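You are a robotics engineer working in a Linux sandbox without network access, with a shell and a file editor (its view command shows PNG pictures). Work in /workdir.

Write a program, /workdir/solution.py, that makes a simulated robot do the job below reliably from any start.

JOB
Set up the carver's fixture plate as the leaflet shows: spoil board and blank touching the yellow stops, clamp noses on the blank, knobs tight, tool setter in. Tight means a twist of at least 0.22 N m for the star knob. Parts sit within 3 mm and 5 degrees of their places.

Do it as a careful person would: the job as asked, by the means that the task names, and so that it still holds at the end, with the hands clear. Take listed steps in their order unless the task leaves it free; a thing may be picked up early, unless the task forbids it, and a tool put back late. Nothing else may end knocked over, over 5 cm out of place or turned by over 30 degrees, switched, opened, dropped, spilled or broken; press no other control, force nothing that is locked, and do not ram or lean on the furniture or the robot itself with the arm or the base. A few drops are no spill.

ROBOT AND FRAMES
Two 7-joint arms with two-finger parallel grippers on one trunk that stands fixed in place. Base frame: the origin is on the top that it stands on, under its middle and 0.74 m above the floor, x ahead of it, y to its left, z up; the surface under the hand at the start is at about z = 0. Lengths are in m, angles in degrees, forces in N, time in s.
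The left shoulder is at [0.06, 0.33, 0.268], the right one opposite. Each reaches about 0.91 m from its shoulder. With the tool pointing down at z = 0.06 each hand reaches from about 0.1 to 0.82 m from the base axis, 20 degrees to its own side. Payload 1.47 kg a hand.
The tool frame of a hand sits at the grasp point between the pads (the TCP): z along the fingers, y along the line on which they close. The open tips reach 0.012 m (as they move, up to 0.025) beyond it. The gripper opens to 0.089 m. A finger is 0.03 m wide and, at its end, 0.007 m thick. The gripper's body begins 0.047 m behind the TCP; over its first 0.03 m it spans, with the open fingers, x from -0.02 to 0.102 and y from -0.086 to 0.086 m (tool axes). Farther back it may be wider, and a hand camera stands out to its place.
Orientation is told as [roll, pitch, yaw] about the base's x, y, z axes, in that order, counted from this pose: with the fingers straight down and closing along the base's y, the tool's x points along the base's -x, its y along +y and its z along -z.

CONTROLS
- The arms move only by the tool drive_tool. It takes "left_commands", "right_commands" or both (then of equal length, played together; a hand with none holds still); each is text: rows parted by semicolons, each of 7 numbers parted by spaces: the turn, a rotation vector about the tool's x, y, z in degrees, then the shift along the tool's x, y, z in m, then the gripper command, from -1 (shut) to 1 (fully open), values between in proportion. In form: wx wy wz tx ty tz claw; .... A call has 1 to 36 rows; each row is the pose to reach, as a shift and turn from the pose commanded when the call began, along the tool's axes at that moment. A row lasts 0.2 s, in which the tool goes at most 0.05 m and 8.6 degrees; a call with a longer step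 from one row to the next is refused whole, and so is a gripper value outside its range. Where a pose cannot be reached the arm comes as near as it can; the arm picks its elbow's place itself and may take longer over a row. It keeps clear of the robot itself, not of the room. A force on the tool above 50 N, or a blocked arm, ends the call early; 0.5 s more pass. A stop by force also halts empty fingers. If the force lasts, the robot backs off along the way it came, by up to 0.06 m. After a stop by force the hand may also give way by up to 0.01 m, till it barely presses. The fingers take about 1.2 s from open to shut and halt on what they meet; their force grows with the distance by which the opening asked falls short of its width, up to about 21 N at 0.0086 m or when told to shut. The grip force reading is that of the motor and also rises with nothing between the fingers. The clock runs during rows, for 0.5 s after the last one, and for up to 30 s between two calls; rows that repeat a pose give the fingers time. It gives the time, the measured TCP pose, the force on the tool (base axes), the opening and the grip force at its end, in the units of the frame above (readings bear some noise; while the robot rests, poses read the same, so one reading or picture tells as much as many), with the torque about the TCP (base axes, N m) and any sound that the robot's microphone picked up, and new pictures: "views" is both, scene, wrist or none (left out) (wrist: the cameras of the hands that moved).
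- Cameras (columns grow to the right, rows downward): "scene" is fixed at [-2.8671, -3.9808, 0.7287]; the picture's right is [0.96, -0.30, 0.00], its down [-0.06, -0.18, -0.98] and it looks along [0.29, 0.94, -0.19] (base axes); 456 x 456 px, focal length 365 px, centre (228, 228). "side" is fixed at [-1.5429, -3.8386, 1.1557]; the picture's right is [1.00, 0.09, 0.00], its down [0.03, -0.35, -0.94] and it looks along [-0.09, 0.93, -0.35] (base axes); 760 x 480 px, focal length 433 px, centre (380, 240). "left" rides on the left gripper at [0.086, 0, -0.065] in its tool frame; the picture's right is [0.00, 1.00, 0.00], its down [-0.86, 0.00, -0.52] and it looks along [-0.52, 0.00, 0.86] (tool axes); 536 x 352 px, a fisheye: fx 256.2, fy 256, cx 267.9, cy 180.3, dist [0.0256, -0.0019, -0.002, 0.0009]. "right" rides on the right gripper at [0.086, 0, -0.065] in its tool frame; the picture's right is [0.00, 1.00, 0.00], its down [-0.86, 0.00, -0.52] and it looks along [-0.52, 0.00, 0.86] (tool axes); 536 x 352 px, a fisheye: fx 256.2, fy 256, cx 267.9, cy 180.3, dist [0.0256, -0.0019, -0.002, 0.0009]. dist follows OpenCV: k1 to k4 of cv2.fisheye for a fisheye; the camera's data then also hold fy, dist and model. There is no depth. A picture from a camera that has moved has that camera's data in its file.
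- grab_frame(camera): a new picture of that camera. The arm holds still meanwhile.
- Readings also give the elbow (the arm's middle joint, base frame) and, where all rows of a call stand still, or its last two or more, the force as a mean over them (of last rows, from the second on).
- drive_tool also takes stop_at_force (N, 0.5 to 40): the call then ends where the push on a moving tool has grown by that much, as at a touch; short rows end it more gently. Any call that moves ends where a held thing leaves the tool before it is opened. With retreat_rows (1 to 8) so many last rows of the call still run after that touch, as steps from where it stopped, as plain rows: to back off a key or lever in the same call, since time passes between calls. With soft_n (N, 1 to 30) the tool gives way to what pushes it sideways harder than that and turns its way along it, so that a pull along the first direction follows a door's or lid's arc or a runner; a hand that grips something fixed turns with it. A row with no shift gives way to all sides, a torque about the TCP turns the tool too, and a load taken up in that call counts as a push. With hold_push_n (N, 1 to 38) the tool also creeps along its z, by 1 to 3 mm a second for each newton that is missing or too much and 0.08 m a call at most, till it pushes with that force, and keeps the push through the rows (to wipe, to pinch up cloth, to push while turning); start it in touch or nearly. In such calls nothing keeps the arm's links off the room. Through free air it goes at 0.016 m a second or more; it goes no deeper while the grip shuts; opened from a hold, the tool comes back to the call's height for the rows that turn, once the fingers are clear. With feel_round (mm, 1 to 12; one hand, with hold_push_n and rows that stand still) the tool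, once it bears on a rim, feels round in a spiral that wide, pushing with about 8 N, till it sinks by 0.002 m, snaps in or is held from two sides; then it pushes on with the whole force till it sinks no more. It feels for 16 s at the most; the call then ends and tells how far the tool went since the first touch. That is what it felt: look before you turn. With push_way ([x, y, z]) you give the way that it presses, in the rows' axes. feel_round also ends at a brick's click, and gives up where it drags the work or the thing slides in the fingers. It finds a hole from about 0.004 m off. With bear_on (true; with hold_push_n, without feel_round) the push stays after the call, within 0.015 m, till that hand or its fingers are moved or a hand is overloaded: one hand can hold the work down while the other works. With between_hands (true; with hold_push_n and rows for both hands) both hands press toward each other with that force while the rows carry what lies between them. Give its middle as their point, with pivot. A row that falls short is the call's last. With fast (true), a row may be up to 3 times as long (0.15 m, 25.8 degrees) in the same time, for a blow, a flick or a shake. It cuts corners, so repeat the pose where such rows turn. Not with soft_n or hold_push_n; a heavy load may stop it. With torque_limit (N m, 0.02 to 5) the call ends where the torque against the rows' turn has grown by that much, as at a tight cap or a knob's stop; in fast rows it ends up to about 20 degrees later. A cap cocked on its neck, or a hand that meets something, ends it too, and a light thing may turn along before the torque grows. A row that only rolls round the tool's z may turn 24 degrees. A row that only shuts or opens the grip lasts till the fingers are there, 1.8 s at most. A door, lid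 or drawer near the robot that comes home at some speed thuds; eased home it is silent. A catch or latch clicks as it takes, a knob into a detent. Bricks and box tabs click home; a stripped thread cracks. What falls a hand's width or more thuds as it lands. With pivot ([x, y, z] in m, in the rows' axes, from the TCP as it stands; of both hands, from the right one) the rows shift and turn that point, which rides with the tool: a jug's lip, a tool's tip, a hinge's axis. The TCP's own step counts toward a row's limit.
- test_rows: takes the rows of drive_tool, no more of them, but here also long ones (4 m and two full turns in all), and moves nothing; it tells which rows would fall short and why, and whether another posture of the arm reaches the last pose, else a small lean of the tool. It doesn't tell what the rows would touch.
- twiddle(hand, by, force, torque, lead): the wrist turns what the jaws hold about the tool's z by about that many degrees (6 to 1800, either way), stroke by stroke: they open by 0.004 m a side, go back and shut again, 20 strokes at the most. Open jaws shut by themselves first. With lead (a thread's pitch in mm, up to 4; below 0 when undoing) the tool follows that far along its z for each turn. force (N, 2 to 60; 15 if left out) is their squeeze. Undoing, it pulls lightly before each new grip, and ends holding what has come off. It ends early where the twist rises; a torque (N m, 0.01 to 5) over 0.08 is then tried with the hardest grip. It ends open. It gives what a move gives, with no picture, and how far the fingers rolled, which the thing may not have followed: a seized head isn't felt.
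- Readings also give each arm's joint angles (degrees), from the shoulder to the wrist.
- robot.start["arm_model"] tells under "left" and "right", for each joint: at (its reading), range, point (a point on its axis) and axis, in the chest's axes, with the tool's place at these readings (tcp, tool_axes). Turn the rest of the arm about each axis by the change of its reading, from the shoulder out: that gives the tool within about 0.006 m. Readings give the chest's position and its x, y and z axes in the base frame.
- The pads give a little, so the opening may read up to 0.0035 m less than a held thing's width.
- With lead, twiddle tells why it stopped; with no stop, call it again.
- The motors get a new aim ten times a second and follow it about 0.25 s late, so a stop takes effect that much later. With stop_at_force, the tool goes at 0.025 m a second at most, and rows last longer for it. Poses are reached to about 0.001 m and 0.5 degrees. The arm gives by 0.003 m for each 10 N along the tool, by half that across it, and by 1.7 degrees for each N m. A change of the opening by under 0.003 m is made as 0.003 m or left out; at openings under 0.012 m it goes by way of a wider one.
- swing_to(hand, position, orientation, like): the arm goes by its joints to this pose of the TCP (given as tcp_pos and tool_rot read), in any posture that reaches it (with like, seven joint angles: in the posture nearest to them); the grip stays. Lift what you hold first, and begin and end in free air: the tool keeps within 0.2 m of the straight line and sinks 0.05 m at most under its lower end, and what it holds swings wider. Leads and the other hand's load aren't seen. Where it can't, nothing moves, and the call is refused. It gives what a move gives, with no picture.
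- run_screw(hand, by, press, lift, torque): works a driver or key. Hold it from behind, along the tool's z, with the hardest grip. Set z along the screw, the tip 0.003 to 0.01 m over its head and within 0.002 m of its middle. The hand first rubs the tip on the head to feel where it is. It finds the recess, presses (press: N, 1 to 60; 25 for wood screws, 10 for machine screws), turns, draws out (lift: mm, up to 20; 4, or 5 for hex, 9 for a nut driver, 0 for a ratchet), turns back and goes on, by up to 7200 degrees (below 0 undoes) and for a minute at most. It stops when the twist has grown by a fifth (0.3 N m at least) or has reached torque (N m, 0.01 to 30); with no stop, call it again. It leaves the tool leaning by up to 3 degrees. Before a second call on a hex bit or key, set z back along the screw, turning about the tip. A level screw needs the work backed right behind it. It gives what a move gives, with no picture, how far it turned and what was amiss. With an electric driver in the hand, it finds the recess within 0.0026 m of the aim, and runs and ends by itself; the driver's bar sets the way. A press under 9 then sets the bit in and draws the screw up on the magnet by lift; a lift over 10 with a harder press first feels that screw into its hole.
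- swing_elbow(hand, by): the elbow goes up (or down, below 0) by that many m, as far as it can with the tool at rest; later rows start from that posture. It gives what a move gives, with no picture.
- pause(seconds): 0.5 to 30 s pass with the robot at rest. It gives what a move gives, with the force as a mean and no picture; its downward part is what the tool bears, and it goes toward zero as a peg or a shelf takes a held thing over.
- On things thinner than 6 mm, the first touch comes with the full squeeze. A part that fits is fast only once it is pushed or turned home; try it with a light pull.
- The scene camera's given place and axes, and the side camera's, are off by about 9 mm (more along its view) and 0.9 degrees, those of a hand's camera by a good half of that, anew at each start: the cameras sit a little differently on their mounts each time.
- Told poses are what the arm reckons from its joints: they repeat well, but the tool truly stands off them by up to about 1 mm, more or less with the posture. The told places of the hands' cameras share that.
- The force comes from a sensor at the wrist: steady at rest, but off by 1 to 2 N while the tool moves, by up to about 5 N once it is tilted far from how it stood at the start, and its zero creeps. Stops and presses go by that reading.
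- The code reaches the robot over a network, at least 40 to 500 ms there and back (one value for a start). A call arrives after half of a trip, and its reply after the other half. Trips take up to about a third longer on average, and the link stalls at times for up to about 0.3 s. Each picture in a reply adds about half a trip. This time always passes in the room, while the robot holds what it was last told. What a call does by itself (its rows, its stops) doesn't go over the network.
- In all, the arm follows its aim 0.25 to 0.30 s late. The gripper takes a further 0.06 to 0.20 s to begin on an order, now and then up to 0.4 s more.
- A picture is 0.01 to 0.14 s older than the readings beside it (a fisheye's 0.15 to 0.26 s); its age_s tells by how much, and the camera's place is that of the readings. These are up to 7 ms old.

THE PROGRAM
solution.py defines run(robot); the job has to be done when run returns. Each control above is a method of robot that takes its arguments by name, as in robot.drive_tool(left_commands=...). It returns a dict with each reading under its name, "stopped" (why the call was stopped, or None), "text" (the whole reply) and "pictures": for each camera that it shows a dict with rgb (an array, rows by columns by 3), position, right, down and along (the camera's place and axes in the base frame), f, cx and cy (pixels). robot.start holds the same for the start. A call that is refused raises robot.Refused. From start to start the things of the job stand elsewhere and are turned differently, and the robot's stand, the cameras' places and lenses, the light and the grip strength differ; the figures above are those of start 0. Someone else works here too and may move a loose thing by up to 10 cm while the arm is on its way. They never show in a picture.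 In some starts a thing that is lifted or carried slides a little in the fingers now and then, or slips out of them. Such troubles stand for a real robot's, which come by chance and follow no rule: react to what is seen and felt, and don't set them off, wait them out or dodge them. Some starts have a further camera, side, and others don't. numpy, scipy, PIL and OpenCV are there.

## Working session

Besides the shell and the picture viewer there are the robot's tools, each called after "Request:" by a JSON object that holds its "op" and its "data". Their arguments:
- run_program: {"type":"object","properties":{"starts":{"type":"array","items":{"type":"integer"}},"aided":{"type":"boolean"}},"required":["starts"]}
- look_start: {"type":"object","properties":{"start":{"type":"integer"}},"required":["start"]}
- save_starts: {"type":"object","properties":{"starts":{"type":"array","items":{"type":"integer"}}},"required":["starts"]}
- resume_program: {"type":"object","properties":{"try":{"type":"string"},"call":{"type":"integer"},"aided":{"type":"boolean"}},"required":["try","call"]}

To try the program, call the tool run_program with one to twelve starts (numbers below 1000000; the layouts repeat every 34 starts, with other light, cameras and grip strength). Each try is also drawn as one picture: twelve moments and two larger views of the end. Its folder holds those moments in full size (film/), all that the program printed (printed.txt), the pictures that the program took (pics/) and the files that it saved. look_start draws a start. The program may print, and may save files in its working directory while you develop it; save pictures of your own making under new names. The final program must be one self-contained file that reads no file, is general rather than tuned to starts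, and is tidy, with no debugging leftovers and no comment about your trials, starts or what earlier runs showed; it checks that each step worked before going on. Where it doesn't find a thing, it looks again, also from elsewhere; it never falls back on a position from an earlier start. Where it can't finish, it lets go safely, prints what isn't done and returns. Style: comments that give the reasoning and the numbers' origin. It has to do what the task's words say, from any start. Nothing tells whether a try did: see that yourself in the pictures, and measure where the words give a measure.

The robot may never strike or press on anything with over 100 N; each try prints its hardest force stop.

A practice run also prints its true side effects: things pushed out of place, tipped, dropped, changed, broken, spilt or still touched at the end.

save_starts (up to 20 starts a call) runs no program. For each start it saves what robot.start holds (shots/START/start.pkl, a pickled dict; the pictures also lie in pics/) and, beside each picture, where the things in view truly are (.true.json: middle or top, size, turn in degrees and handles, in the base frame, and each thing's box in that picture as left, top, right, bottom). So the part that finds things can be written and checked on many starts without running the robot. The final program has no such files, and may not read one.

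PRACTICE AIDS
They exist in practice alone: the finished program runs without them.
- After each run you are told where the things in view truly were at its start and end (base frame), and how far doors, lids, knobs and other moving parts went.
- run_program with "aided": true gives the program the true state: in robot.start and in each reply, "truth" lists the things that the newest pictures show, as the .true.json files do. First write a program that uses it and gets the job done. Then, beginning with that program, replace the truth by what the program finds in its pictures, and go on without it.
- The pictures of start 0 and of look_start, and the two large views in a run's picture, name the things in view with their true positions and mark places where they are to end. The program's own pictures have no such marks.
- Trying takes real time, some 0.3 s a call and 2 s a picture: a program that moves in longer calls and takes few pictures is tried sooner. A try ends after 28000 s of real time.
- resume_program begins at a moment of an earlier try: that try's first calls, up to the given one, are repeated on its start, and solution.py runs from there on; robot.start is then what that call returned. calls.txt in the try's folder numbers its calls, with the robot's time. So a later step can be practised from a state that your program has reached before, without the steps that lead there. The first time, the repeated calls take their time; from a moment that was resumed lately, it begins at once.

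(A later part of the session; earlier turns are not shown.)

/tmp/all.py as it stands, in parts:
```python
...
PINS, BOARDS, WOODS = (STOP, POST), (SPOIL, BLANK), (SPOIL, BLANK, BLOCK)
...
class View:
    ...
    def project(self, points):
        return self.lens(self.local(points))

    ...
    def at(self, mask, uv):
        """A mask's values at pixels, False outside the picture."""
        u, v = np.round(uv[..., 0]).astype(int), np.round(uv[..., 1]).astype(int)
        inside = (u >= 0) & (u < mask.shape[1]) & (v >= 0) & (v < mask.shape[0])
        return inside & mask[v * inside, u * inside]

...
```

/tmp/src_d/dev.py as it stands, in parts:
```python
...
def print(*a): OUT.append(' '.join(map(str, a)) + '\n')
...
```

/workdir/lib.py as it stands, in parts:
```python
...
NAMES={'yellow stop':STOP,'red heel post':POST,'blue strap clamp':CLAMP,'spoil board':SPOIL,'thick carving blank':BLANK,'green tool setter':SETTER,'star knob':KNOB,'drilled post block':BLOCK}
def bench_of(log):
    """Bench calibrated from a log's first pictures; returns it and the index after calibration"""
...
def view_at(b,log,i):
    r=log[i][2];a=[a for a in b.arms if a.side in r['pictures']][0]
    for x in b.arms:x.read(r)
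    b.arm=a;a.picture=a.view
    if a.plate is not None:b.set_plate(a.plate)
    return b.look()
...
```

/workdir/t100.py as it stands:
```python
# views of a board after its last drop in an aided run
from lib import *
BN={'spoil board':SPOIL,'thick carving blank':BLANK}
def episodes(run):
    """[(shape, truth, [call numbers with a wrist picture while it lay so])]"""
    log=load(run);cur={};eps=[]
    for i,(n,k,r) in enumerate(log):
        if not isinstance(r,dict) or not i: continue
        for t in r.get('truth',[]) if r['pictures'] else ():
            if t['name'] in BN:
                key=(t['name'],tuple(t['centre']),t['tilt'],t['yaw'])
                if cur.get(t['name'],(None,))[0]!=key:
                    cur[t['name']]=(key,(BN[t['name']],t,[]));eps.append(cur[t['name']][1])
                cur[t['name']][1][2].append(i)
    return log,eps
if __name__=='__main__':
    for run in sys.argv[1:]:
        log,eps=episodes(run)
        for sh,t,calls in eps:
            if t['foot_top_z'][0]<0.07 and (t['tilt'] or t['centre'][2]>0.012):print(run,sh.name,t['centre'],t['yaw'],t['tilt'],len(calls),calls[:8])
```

View /workdir/v/p.png

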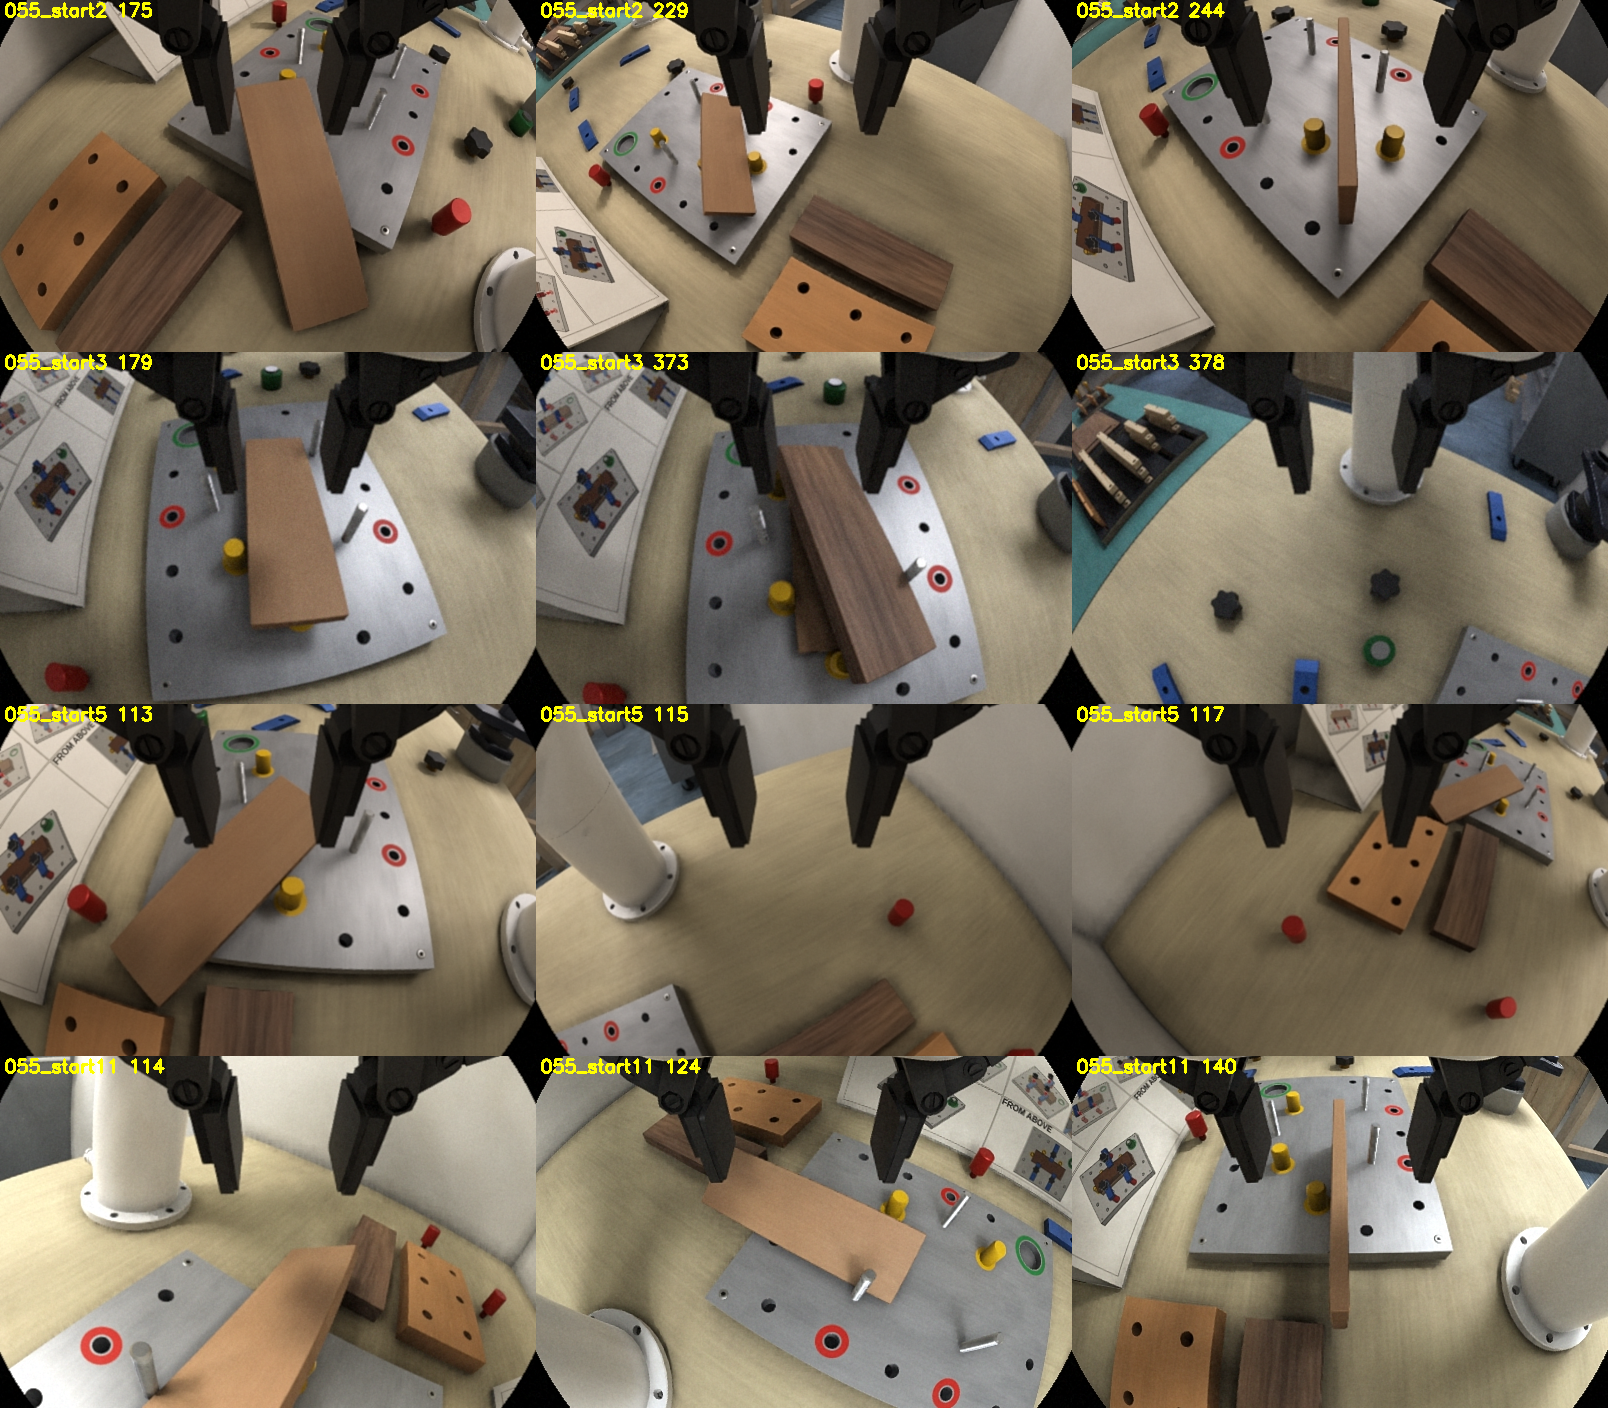

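```bash
cd /workdir && cat src/dev.py | head -60; for s in 2 3 11 15 17; do echo "=== $s"; grep -n "to pick spoil\|to pick blank\|grip spoil\|grip blank" runs/055_start$s/dev.txt | cut -c1-230 | head -12; done
```

```text
# ======================================================================= DEV ONLY
import pickle, time, traceback, zlib
_real_run = run
LOG = []
OUT = []
import builtins
_print = builtins.print
def print(*a): OUT.append(' '.join(map(str, a)) + '\n')
def _slim(r):
    r = dict(r)
    r['pictures'] = {k: {**v, 'rgb': cv2.imencode('.png', np.asarray(v['rgb']))[1].tobytes()} for k, v in (r.get('pictures') or {}).items() if k in ('left', 'right')}
    return r
class Spy:
    def __init__(s, robot):
        s.r = robot; s.start = robot.start; s.Refused = robot.Refused
        LOG.append(('start', {}, _slim(robot.start)))
    def __getattr__(s, name):
        def f(**kw):
            try: r = getattr(s.r, name)(**kw)
            except s.Refused as e:
                LOG.append((name, kw, str(e))); print(f'[{len(LOG)-1}] REFUSED', name, e); raise
            LOG.append((name, kw, _slim(r)))
            for k in r:
                if 'leant' in k or 'sound' in k or 'heard' in k: print(f'[{len(LOG)-1}] !!!', k, r[k] if 'leant' not in k else '')
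            if name == 'swing_to':
                d = np.abs(np.array(r[kw['hand'] + '_joint angles']) - kw['like']).max()
                if d > 25: print(f'[{len(LOG)-1}] swing off by {d:.1f} deg')
            return r
        return f
def run(robot):
    t0 = time.process_time()
    try: _real_run(Spy(robot))
    except Exception: print(traceback.format_exc()[-1500:])
    pickle.dump(LOG, open('log.pkl', 'wb'))
    print(f'calls {len(LOG)} cpu {time.process_time()-t0:.0f}')
    open('dev.txt', 'w').write(''.join(OUT))
    _print(''.join(l for l in OUT if not l.startswith('[') or '!!!' in l or 'REFUSED' in l)[-1500:])
def dev(*a):
    print(f'[{len(LOG)-1}]', *[np.round(x, 4 if np.abs(x).max() < 0.7 and np.ndim(x) == 0 else 2 if np.abs(x).max() > 0.7 else 3) if isinstance(x, (float, np.ndarray)) else x for x in a])

_survey = Bench.survey
def _snap(b, *a):
    _survey(b, *a)
    if not a:
        pickle.dump(dict(plate=b.plate, room=vars(b.room), arms=[(x.mount, x.plate) for x in b.arms], parts=[(p.shape.name, p.T, p.misfit) for p in b.parts]), open('bench.pkl', 'wb'))
        dev('surveyed; missing', {s.name: b.missing(s) for s in SHAPES if b.missing(s)})
Bench.survey = _snap
def TRUE(part):
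    for _, _, r in LOG[::-1]:
        if isinstance(r, dict) and r.get('truth'):
            c = [t for t in r['truth'] if part.shape.name.split()[-1] in t['name'] and norm(part.middle - t['centre']) < 0.05]
            if c:
                t = min(c, key=lambda t: norm(part.middle - t['centre']))
                return f"TRUE err {np.round((part.middle - t['centre']) * 1000, 1)} lean {part.lean:.0f}/{t.get('tilt')}"
    return ''
=== 2
29:[135]    to pick spoil board roll 0 width 0.056 TRUE err [-0.9 -0.2  0.6] lean 0/0
30:[140] grip spoil board left tilt 0 open 0.056 at [0.154 0.507 0.006] fit [-2.15 -0.01  0.23] 0.1168 0.97 0.99680036 q [-17, -28, -59, 175, -51, 32, 10]
35:[160]    to pick spoil board roll 0 width 0.056 TRUE err [ 0.2 -0.9  0.4] lean 0/0
36:[165] grip spoil board left tilt 0 open 0.056 at [0.356 0.363 0.023] fit [ 0.571 -0.022  0.345] 0.1034 0.97 0.99602884 q [-13, -11, 2, 166, 1, 26, 116]
40:[212]    to pick spoil board roll 0 width 0.056 TRUE err [-0.5 -0.7  0.3] lean 17/17
41:[217] grip spoil board left tilt 2 open 0.056 at [0.3   0.345 0.031] fit [-0.283  0.412  0.242] 0.2488 0.2421 0.9923301 q [-5, -26, 5, 174, 5, 30, -48]
45:[233]    to pick spoil board roll 0 width 0.056 TRUE err [ -7.2  -9.2 -12.9] lean 0/150
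=== 3
26:[120]    to pick spoil board roll 0 width 0.056 TRUE err [0.3 1.4 0.5] lean 0/0
27:[125] grip spoil board right tilt 0 open 0.0559 at [0.258 0.258 0.005] fit [-3.17  0.    0.28] 0.1471 0.97 0.99293816 q [70, 48, 3, 81, -3, 52, -18]
31:[139]    to pick blank roll 0 width 0.056 TRUE err [0.5 0.1 0.1] lean 0/0
32:[144] grip blank right tilt 0 open 0.0559 at [0.341 0.313 0.009] fit [-0.409  0.194  0.506] 0.2274 0.97 0.9835962 q [69, 63, -6, 54, 5, 64, -26]
34:[164]    to pick spoil board roll 0 width 0.056 TRUE err [ 0.8 -0.4  0.1] lean 16/18
35:[169] grip spoil board right tilt 16 open 0.0559 at [0.358 0.166 0.016] fit [-1.46 -0.16  0.07] 0.1871 0.71 0.99829566 q [66, 45, -3, 84, -6, 67, -106]
40:[256]    to pick spoil board roll 0 width 0.056 TRUE err [ -8.2   3.3 -12.9] lean 0/8
41:[261] grip spoil board left tilt 0 open 0.0559 at [0.321 0.021 0.023] fit [ 2.14  0.1  -0.03] 0.71 0.96 1.0 q [28, 12, 23, 138, -8, 30, -31]
44:[277]    to pick spoil board roll 0 width 0.056 TRUE err [ -0.2   5.3 -12.9] lean 0/8
45:[282] grip spoil board left tilt 0 open 0.0559 at [0.321 0.021 0.023] fit [ 3.23  0.23 -0.03] 0.71 0.96 1.0 q [47, 11, 5, 138, -2, 31, -35]
50:[298]    to pick spoil board roll 0 width 0.056 TRUE err [ -0.2   5.3 -12.9] lean 0/8
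51:[303] grip spoil board left tilt 0 open 0.0559 at [0.321 0.021 0.023] fit [ 2.86  0.13 -0.02] 0.6955 0.96 1.0 q [38, 11, 13, 139, -5, 30, -34]
=== 11
23:[98]    to pick spoil board roll 0 width 0.056 TRUE err [0.4 0.  0.1] lean 0/0
24:[103] grip spoil board left tilt 30 open 0.0561 at [0.072 0.476 0.005] fit [1.33 0.04 0.04] 0.1062 0.74 0.9986826 q [-60, -68, -92, 175, -58, 68, 83]
28:[128]    to pick spoil board roll 0 width 0.056 TRUE err [  1.6  -2.3 -13.8] lean 0/34
30:[149]    to pick spoil board roll 0 width 0.056 TRUE err [ -0.4  -1.3 -22.8] lean 0/90
32:[171]    to pick spoil board roll 0 width 0.056 TRUE err [  0.6  -1.3 -22.8] lean 0/90
34:[194]    to pick spoil board roll 0 width 0.056 TRUE err [ -0.4  -1.3 -22.8] lean 0/90
36:[214]    to pick spoil board roll 0 width 0.056 TRUE err [ -0.4  -0.3 -22.8] lean 0/90
=== 15
26:[104]    to pick spoil board roll 0 width 0.056 TRUE err [-0.5  0.1  0.7] lean 0/0
27:[109] grip spoil board left tilt 0 open 0.0559 at [0.152 0.529 0.006] fit [0.646 0.246 0.352] 0.0932 0.89 0.9963998 q [-38, -21, -45, 175, -36, 26, -99]
31:[192]    to pick spoil board roll 0 width 0.056 TRUE err [ -2.6  19.1 -12.9] lean 0/8
32:[197] grip spoil board left tilt 0 open 0.0559 at [0.32  0.236 0.023] fit [ 1.15  0.33 -0.09] 0.87 0.92 1.0 q [36, -12, -14, 166, -6, 26, -64]
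34:[212]    to pick spoil board roll 0 width 0.056 TRUE err [  1.4  20.1 -11.9] lean 0/8
35:[217] grip spoil board left tilt 0 open 0.0556 at [0.32  0.236 0.023] fit [ 3.18  0.33 -0.1 ] 0.89 0.92 1.0 q [-3, -13, 31, 166, 14, 26, -77]
37:[232]    to pick spoil board roll 0 width 0.056 TRUE err [  0.4  20.1 -11.9] lean 0/8
38:[237] grip spoil board left tilt 0 open 0.0556 at [0.32  0.236 0.023] fit [-1.91  0.39 -0.12] 0.89 0.91 1.0 q [54, -13, -34, 166, -18, 26, -55]
40:[253]    to pick spoil board roll 0 width 0.056 TRUE err [  0.4  20.1 -11.9] lean 0/8
41:[258] grip spoil board left tilt 0 open 0.0559 at [0.32  0.236 0.023] fit [-2.49  0.22 -0.08] 0.88 0.9 1.0 q [76, -20, -60, 165, -35, 30, -44]
43:[272]    to pick spoil board roll 0 width 0.056 TRUE err [  1.4  20.1 -11.9] lean 0/8
44:[277] grip spoil board left tilt 0 open 0.0559 at [0.32  0.236 0.023] fit [ 3.51 -0.25 -0.07] 0.88 0.8 0.8757773 q [30, -11, -6, 166, -2, 26, 114]
=== 17
26:[120]    to pick spoil board roll 0 width 0.056 TRUE err [-0.8 -0.5  0.9] lean 1/0
27:[125] grip spoil board right tilt 1 open 0.0559 at [0.257 0.172 0.006] fit [-1.41 -0.08  0.33] 0.1813 0.98 0.98928887 q [63, 34, 7, 107, -5, 40, -18]
31:[148]    to pick spoil board roll 0 width 0.056 TRUE err [-0.7  0.1  0.3] lean 0/0
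32:[153] grip spoil board right tilt 0 open 0.0559 at [ 0.32  -0.057  0.023] fit [-0.051  0.501  0.508] 0.1143 0.5569 0.99763167 q [52, 9, 5, 142, -2, 29, 119]
37:[173]    to pick spoil board roll -10 width 0.0569 TRUE err [ 0.3 -0.6 -0.6] lean 28/153
38:[178] grip spoil board right tilt 18 open 0.0564 at [ 0.31  -0.022  0.034] fit [-0.294  0.     0.   ] 0.0641 0.0532 1.0 q [33, 5, 22, 150, -50, 12, -17]
40:[192]    to pick spoil board roll 0 width 0.056 TRUE err [-0.6  2.7 -4.3] lean 0/179
41:[197] grip spoil board right tilt 0 open 0.0559 at [ 0.5   -0.559  0.006] fit [-1.48  0.08  0.36] 0.1144 0.98 0.9864895 q [-23, 22, -2, 125, 0, 32, -115]
45:[219]    to pick spoil board roll 0 width 0.056 TRUE err [  1.8  -0.9 -11.9] lean 0/153
47:[237]    to pick spoil board roll 0 width 0.056 TRUE err [ -0.2   0.1 -22.9] lean 0/90
49:[255]    to pick spoil board roll 0 width 0.056 TRUE err [ -0.2   0.1 -22.9] lean 0/90
51:[274]    to pick spoil board roll 0 width 0.056 TRUE err [ -1.2  -0.9 -22.9] lean 0/90
```

```bash
cd /workdir && cat t96.py | head -30; cat ed.py; cat build.sh
```

```text
# rebuild a bench from the pictures of a run made with the final build
from lib import *
import json,cam
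def pic(run,n):
    p=glob.glob(f'/workdir/runs/{run}/pics/{n:03d}_[lr]*.png')[0];d=json.load(open(p[:-3]+'json'));d['rgb']=cv2.imread(p)[...,::-1].copy()
    return d,p.split('_')[-1][:-4]
def vw(b,run,n,opening=.072):
    d,side=pic(run,n);a=[a for a in b.arms if a.side==side][0]
    C=pose(Rotation.from_matrix(np.array([d['right'],d['down'],d['along']]).T).as_matrix(),d['position'])
    a.T=C@inv(CAMERA_MOUNT);a.opening=opening;a.reply={'pictures':{side:d}};b.arm=a;a.picture=a.view
    if a.plate is not None:b.set_plate(a.plate)
    return b.look()
def rebuild(run,layout):
    b=Bench(Fake(cam.start(layout)));ns=sorted({int(os.path.basename(p)[:3]) for p in glob.glob(f'/workdir/runs/{run}/pics/*.png')})[1:]
    for a in b.arms:a.tint=bench_tint(cv2.imread(f'/workdir/runs/{run}/pics/000_{a.side}.png')[...,::-1])
    b.overviews=[vw(b,run,n,.089) for n in ns[:8]];b.plate=find_plate(b.overviews[:1])
    for k in range(2):
        vs=b.overviews[4*k:4*k+4];a=[a for a in b.arms if a.side==vs[0].side][0]
        a.mount,a.plate,e=calibrate(vs,b.plate);b.set_plate(a.plate)
        for v in vs:v.set_mount(a.mount)
    b.measure_room();b.room.left=b.plate[1,3]+.595;b.room.front=true_bench(layout).room.front
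    return b,ns[8:]
def put(b,shape,T,place=None):
    p=Part.__new__(Part);p.shape,p.T,p.place,p.held,p.views,p.picked,p.misfit=shape,T,place,None,[],[],0;p.guesses=[(T,0)];b.parts.append(p);return p
if __name__=='__main__':
    run='054_start623';b,ns=rebuild(run,11)
    print(b.plate[:3,3],b.room.leaflet[:3,3],b.room.front)
    for n in ns[:5]:b.digest(vw(b,run,n,.089))
    b.parts=[p for p in b.parts if p.shape not in (STOP,SPOIL,BLANK)]
    for s in STEPS[:4]:put(b,s.shape,b.plate@s.place,s.place)
def sub(path, old, new, count=1):
    path='/workdir/src/'+path if '/' not in path else path
    s=open(path).read()
    assert s.count(old)==count, (path, old, s.count(old))
    open(path,'w').write(s.replace(old,new))
def between(path, a, b, new):
    path='/workdir/src/'+path
    s=open(path).read()
    assert s.count(a)==1,(a,s.count(a))
    i=s.index(a); j=s.index(b,i+1) if b else len(s)
    open(path,'w').write(s[:i]+new+s[j:])
A,B,C,D,E,F='a_parts.py','b_vision.py','c_motion.py','d_bench.py','e_plans.py','f_job.py'
#!/bin/bash
# ./build.sh [final | experiment.py]
cd /workdir
join() { for f in "$@"; do cat $f; echo; echo; done | sed -e :a -e '/^\n*$/{$d;N;ba' -e '}'; }
if [ "$1" = final ]; then join src/[a-z]_*.py | grep -v "^ *dev(" > solution.py; else join src/[a-z]_*.py $1 src/dev.py > solution.py; fi
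python3 -m py_compile solution.py && wc -l solution.py
```

```bash
cd /workdir && cat > t101.py <<'E'
# cache the views of dropped boards: python3 t101.py runs... -> cases/drops_RUN.pkl
from t100 import *
for run in sys.argv[1:]:
    log,eps=episodes(run);b,_=bench_of(log);out=[];seen=set()
    for sh,t,calls in eps:
        if t['foot_top_z'][0]>0.07 or not(t['tilt']%180 or t['centre'][2]>0.012) or len(calls)<3:continue
        if not t['tilt']%180 and abs(abs(t['yaw'])-90)<2:continue
        key=(sh.name,round(t['tilt']/4),*np.round(np.array(t['centre'])/.012))
        if key in seen:continue
        seen.add(key);vs=[]
        for i in calls:
            v=view_at(b,log,i)
            if norm(v.eye-t['centre'])<0.42 and v.at(v.clear,v.project(np.array([t['centre']])))[0] and v.tool[2,3]>0.08 and all(norm(v.eye-w[1].eye)>.02 for w in vs):
                vs.append((i,v,b.plate.copy(),log[i][2]['truth']))
            if len(vs)>=7:break
        known={}
        for _,_,r in log[:calls[0]+1]:
            if isinstance(r,dict):
                for x in r.get('truth',[]):
                    if NAMES.get(x['name']) in WOODS:known[x['name']]=x
        for _,v,_,_ in vs:v.painted={}
        out.append(dict(run=run,name=sh.name,t=t,views=vs,known=known,room=dict(vars(b.room))))
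        print(run,sh.name,t['centre'],t['yaw'],t['tilt'],[i for i,*_ in vs])
    for o in out:o['views']=[(i,dict(vars(v)),p,tr) for i,v,p,tr in o['views']]
    pickle.dump((log[0][2],out),open(f'cases/drops_{run}.pkl','wb'))
E
export OMP_NUM_THREADS=1; python3 t101.py 055_start2 055_start3 055_start5 055_start11 055_start15 055_start17
```

```text
055_start2 spoil board [0.356, 0.364, 0.023] -54.0 0 [150, 152, 157, 159]
055_start2 spoil board [0.3, 0.346, 0.031] -43.0 17 [175, 177, 181, 191, 193, 206, 209]
055_start2 spoil board [0.338, 0.252, 0.036] 44.0 150 [227, 229, 232]
055_start2 spoil board [0.338, 0.251, 0.046] 44.0 90 [241, 244, 248, 256, 258, 262, 290]
055_start3 spoil board [0.357, 0.166, 0.016] -6.0 18 [135, 138, 160]
055_start3 spoil board [0.329, 0.018, 0.036] -96.0 8 [179, 181, 187, 189, 195, 205, 217]
055_start3 blank [0.323, 0.016, 0.044] 103.0 16 [373, 382, 384, 397, 445, 447, 468]
055_start5 spoil board [0.38, 0.296, 0.035] 52.0 15 [113, 123, 130, 136, 138, 177, 757]
055_start11 spoil board [0.263, 0.261, 0.037] 89.0 34 [114, 119, 121, 124, 127]
055_start11 spoil board [0.265, 0.26, 0.046] 90.0 90 [136, 142, 144, 146]
055_start15 spoil board [0.323, 0.217, 0.036] 86.0 8 [119, 121, 127, 142, 144, 182, 185]
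055_start15 spoil board [0.318, 0.216, 0.035] 88.0 8 [405, 410, 412, 414]
055_start17 spoil board [0.321, -0.057, 0.023] -61.0 0 [135, 137, 144, 147]
055_start17 spoil board [0.31, -0.021, 0.035] 119.0 153 [166, 168, 171]
055_start17 spoil board [0.334, -0.127, 0.035] 102.0 153 [207, 212, 216, 218]
055_start17 spoil board [0.336, -0.128, 0.046] 102.0 90 [227, 232, 234, 236]
```

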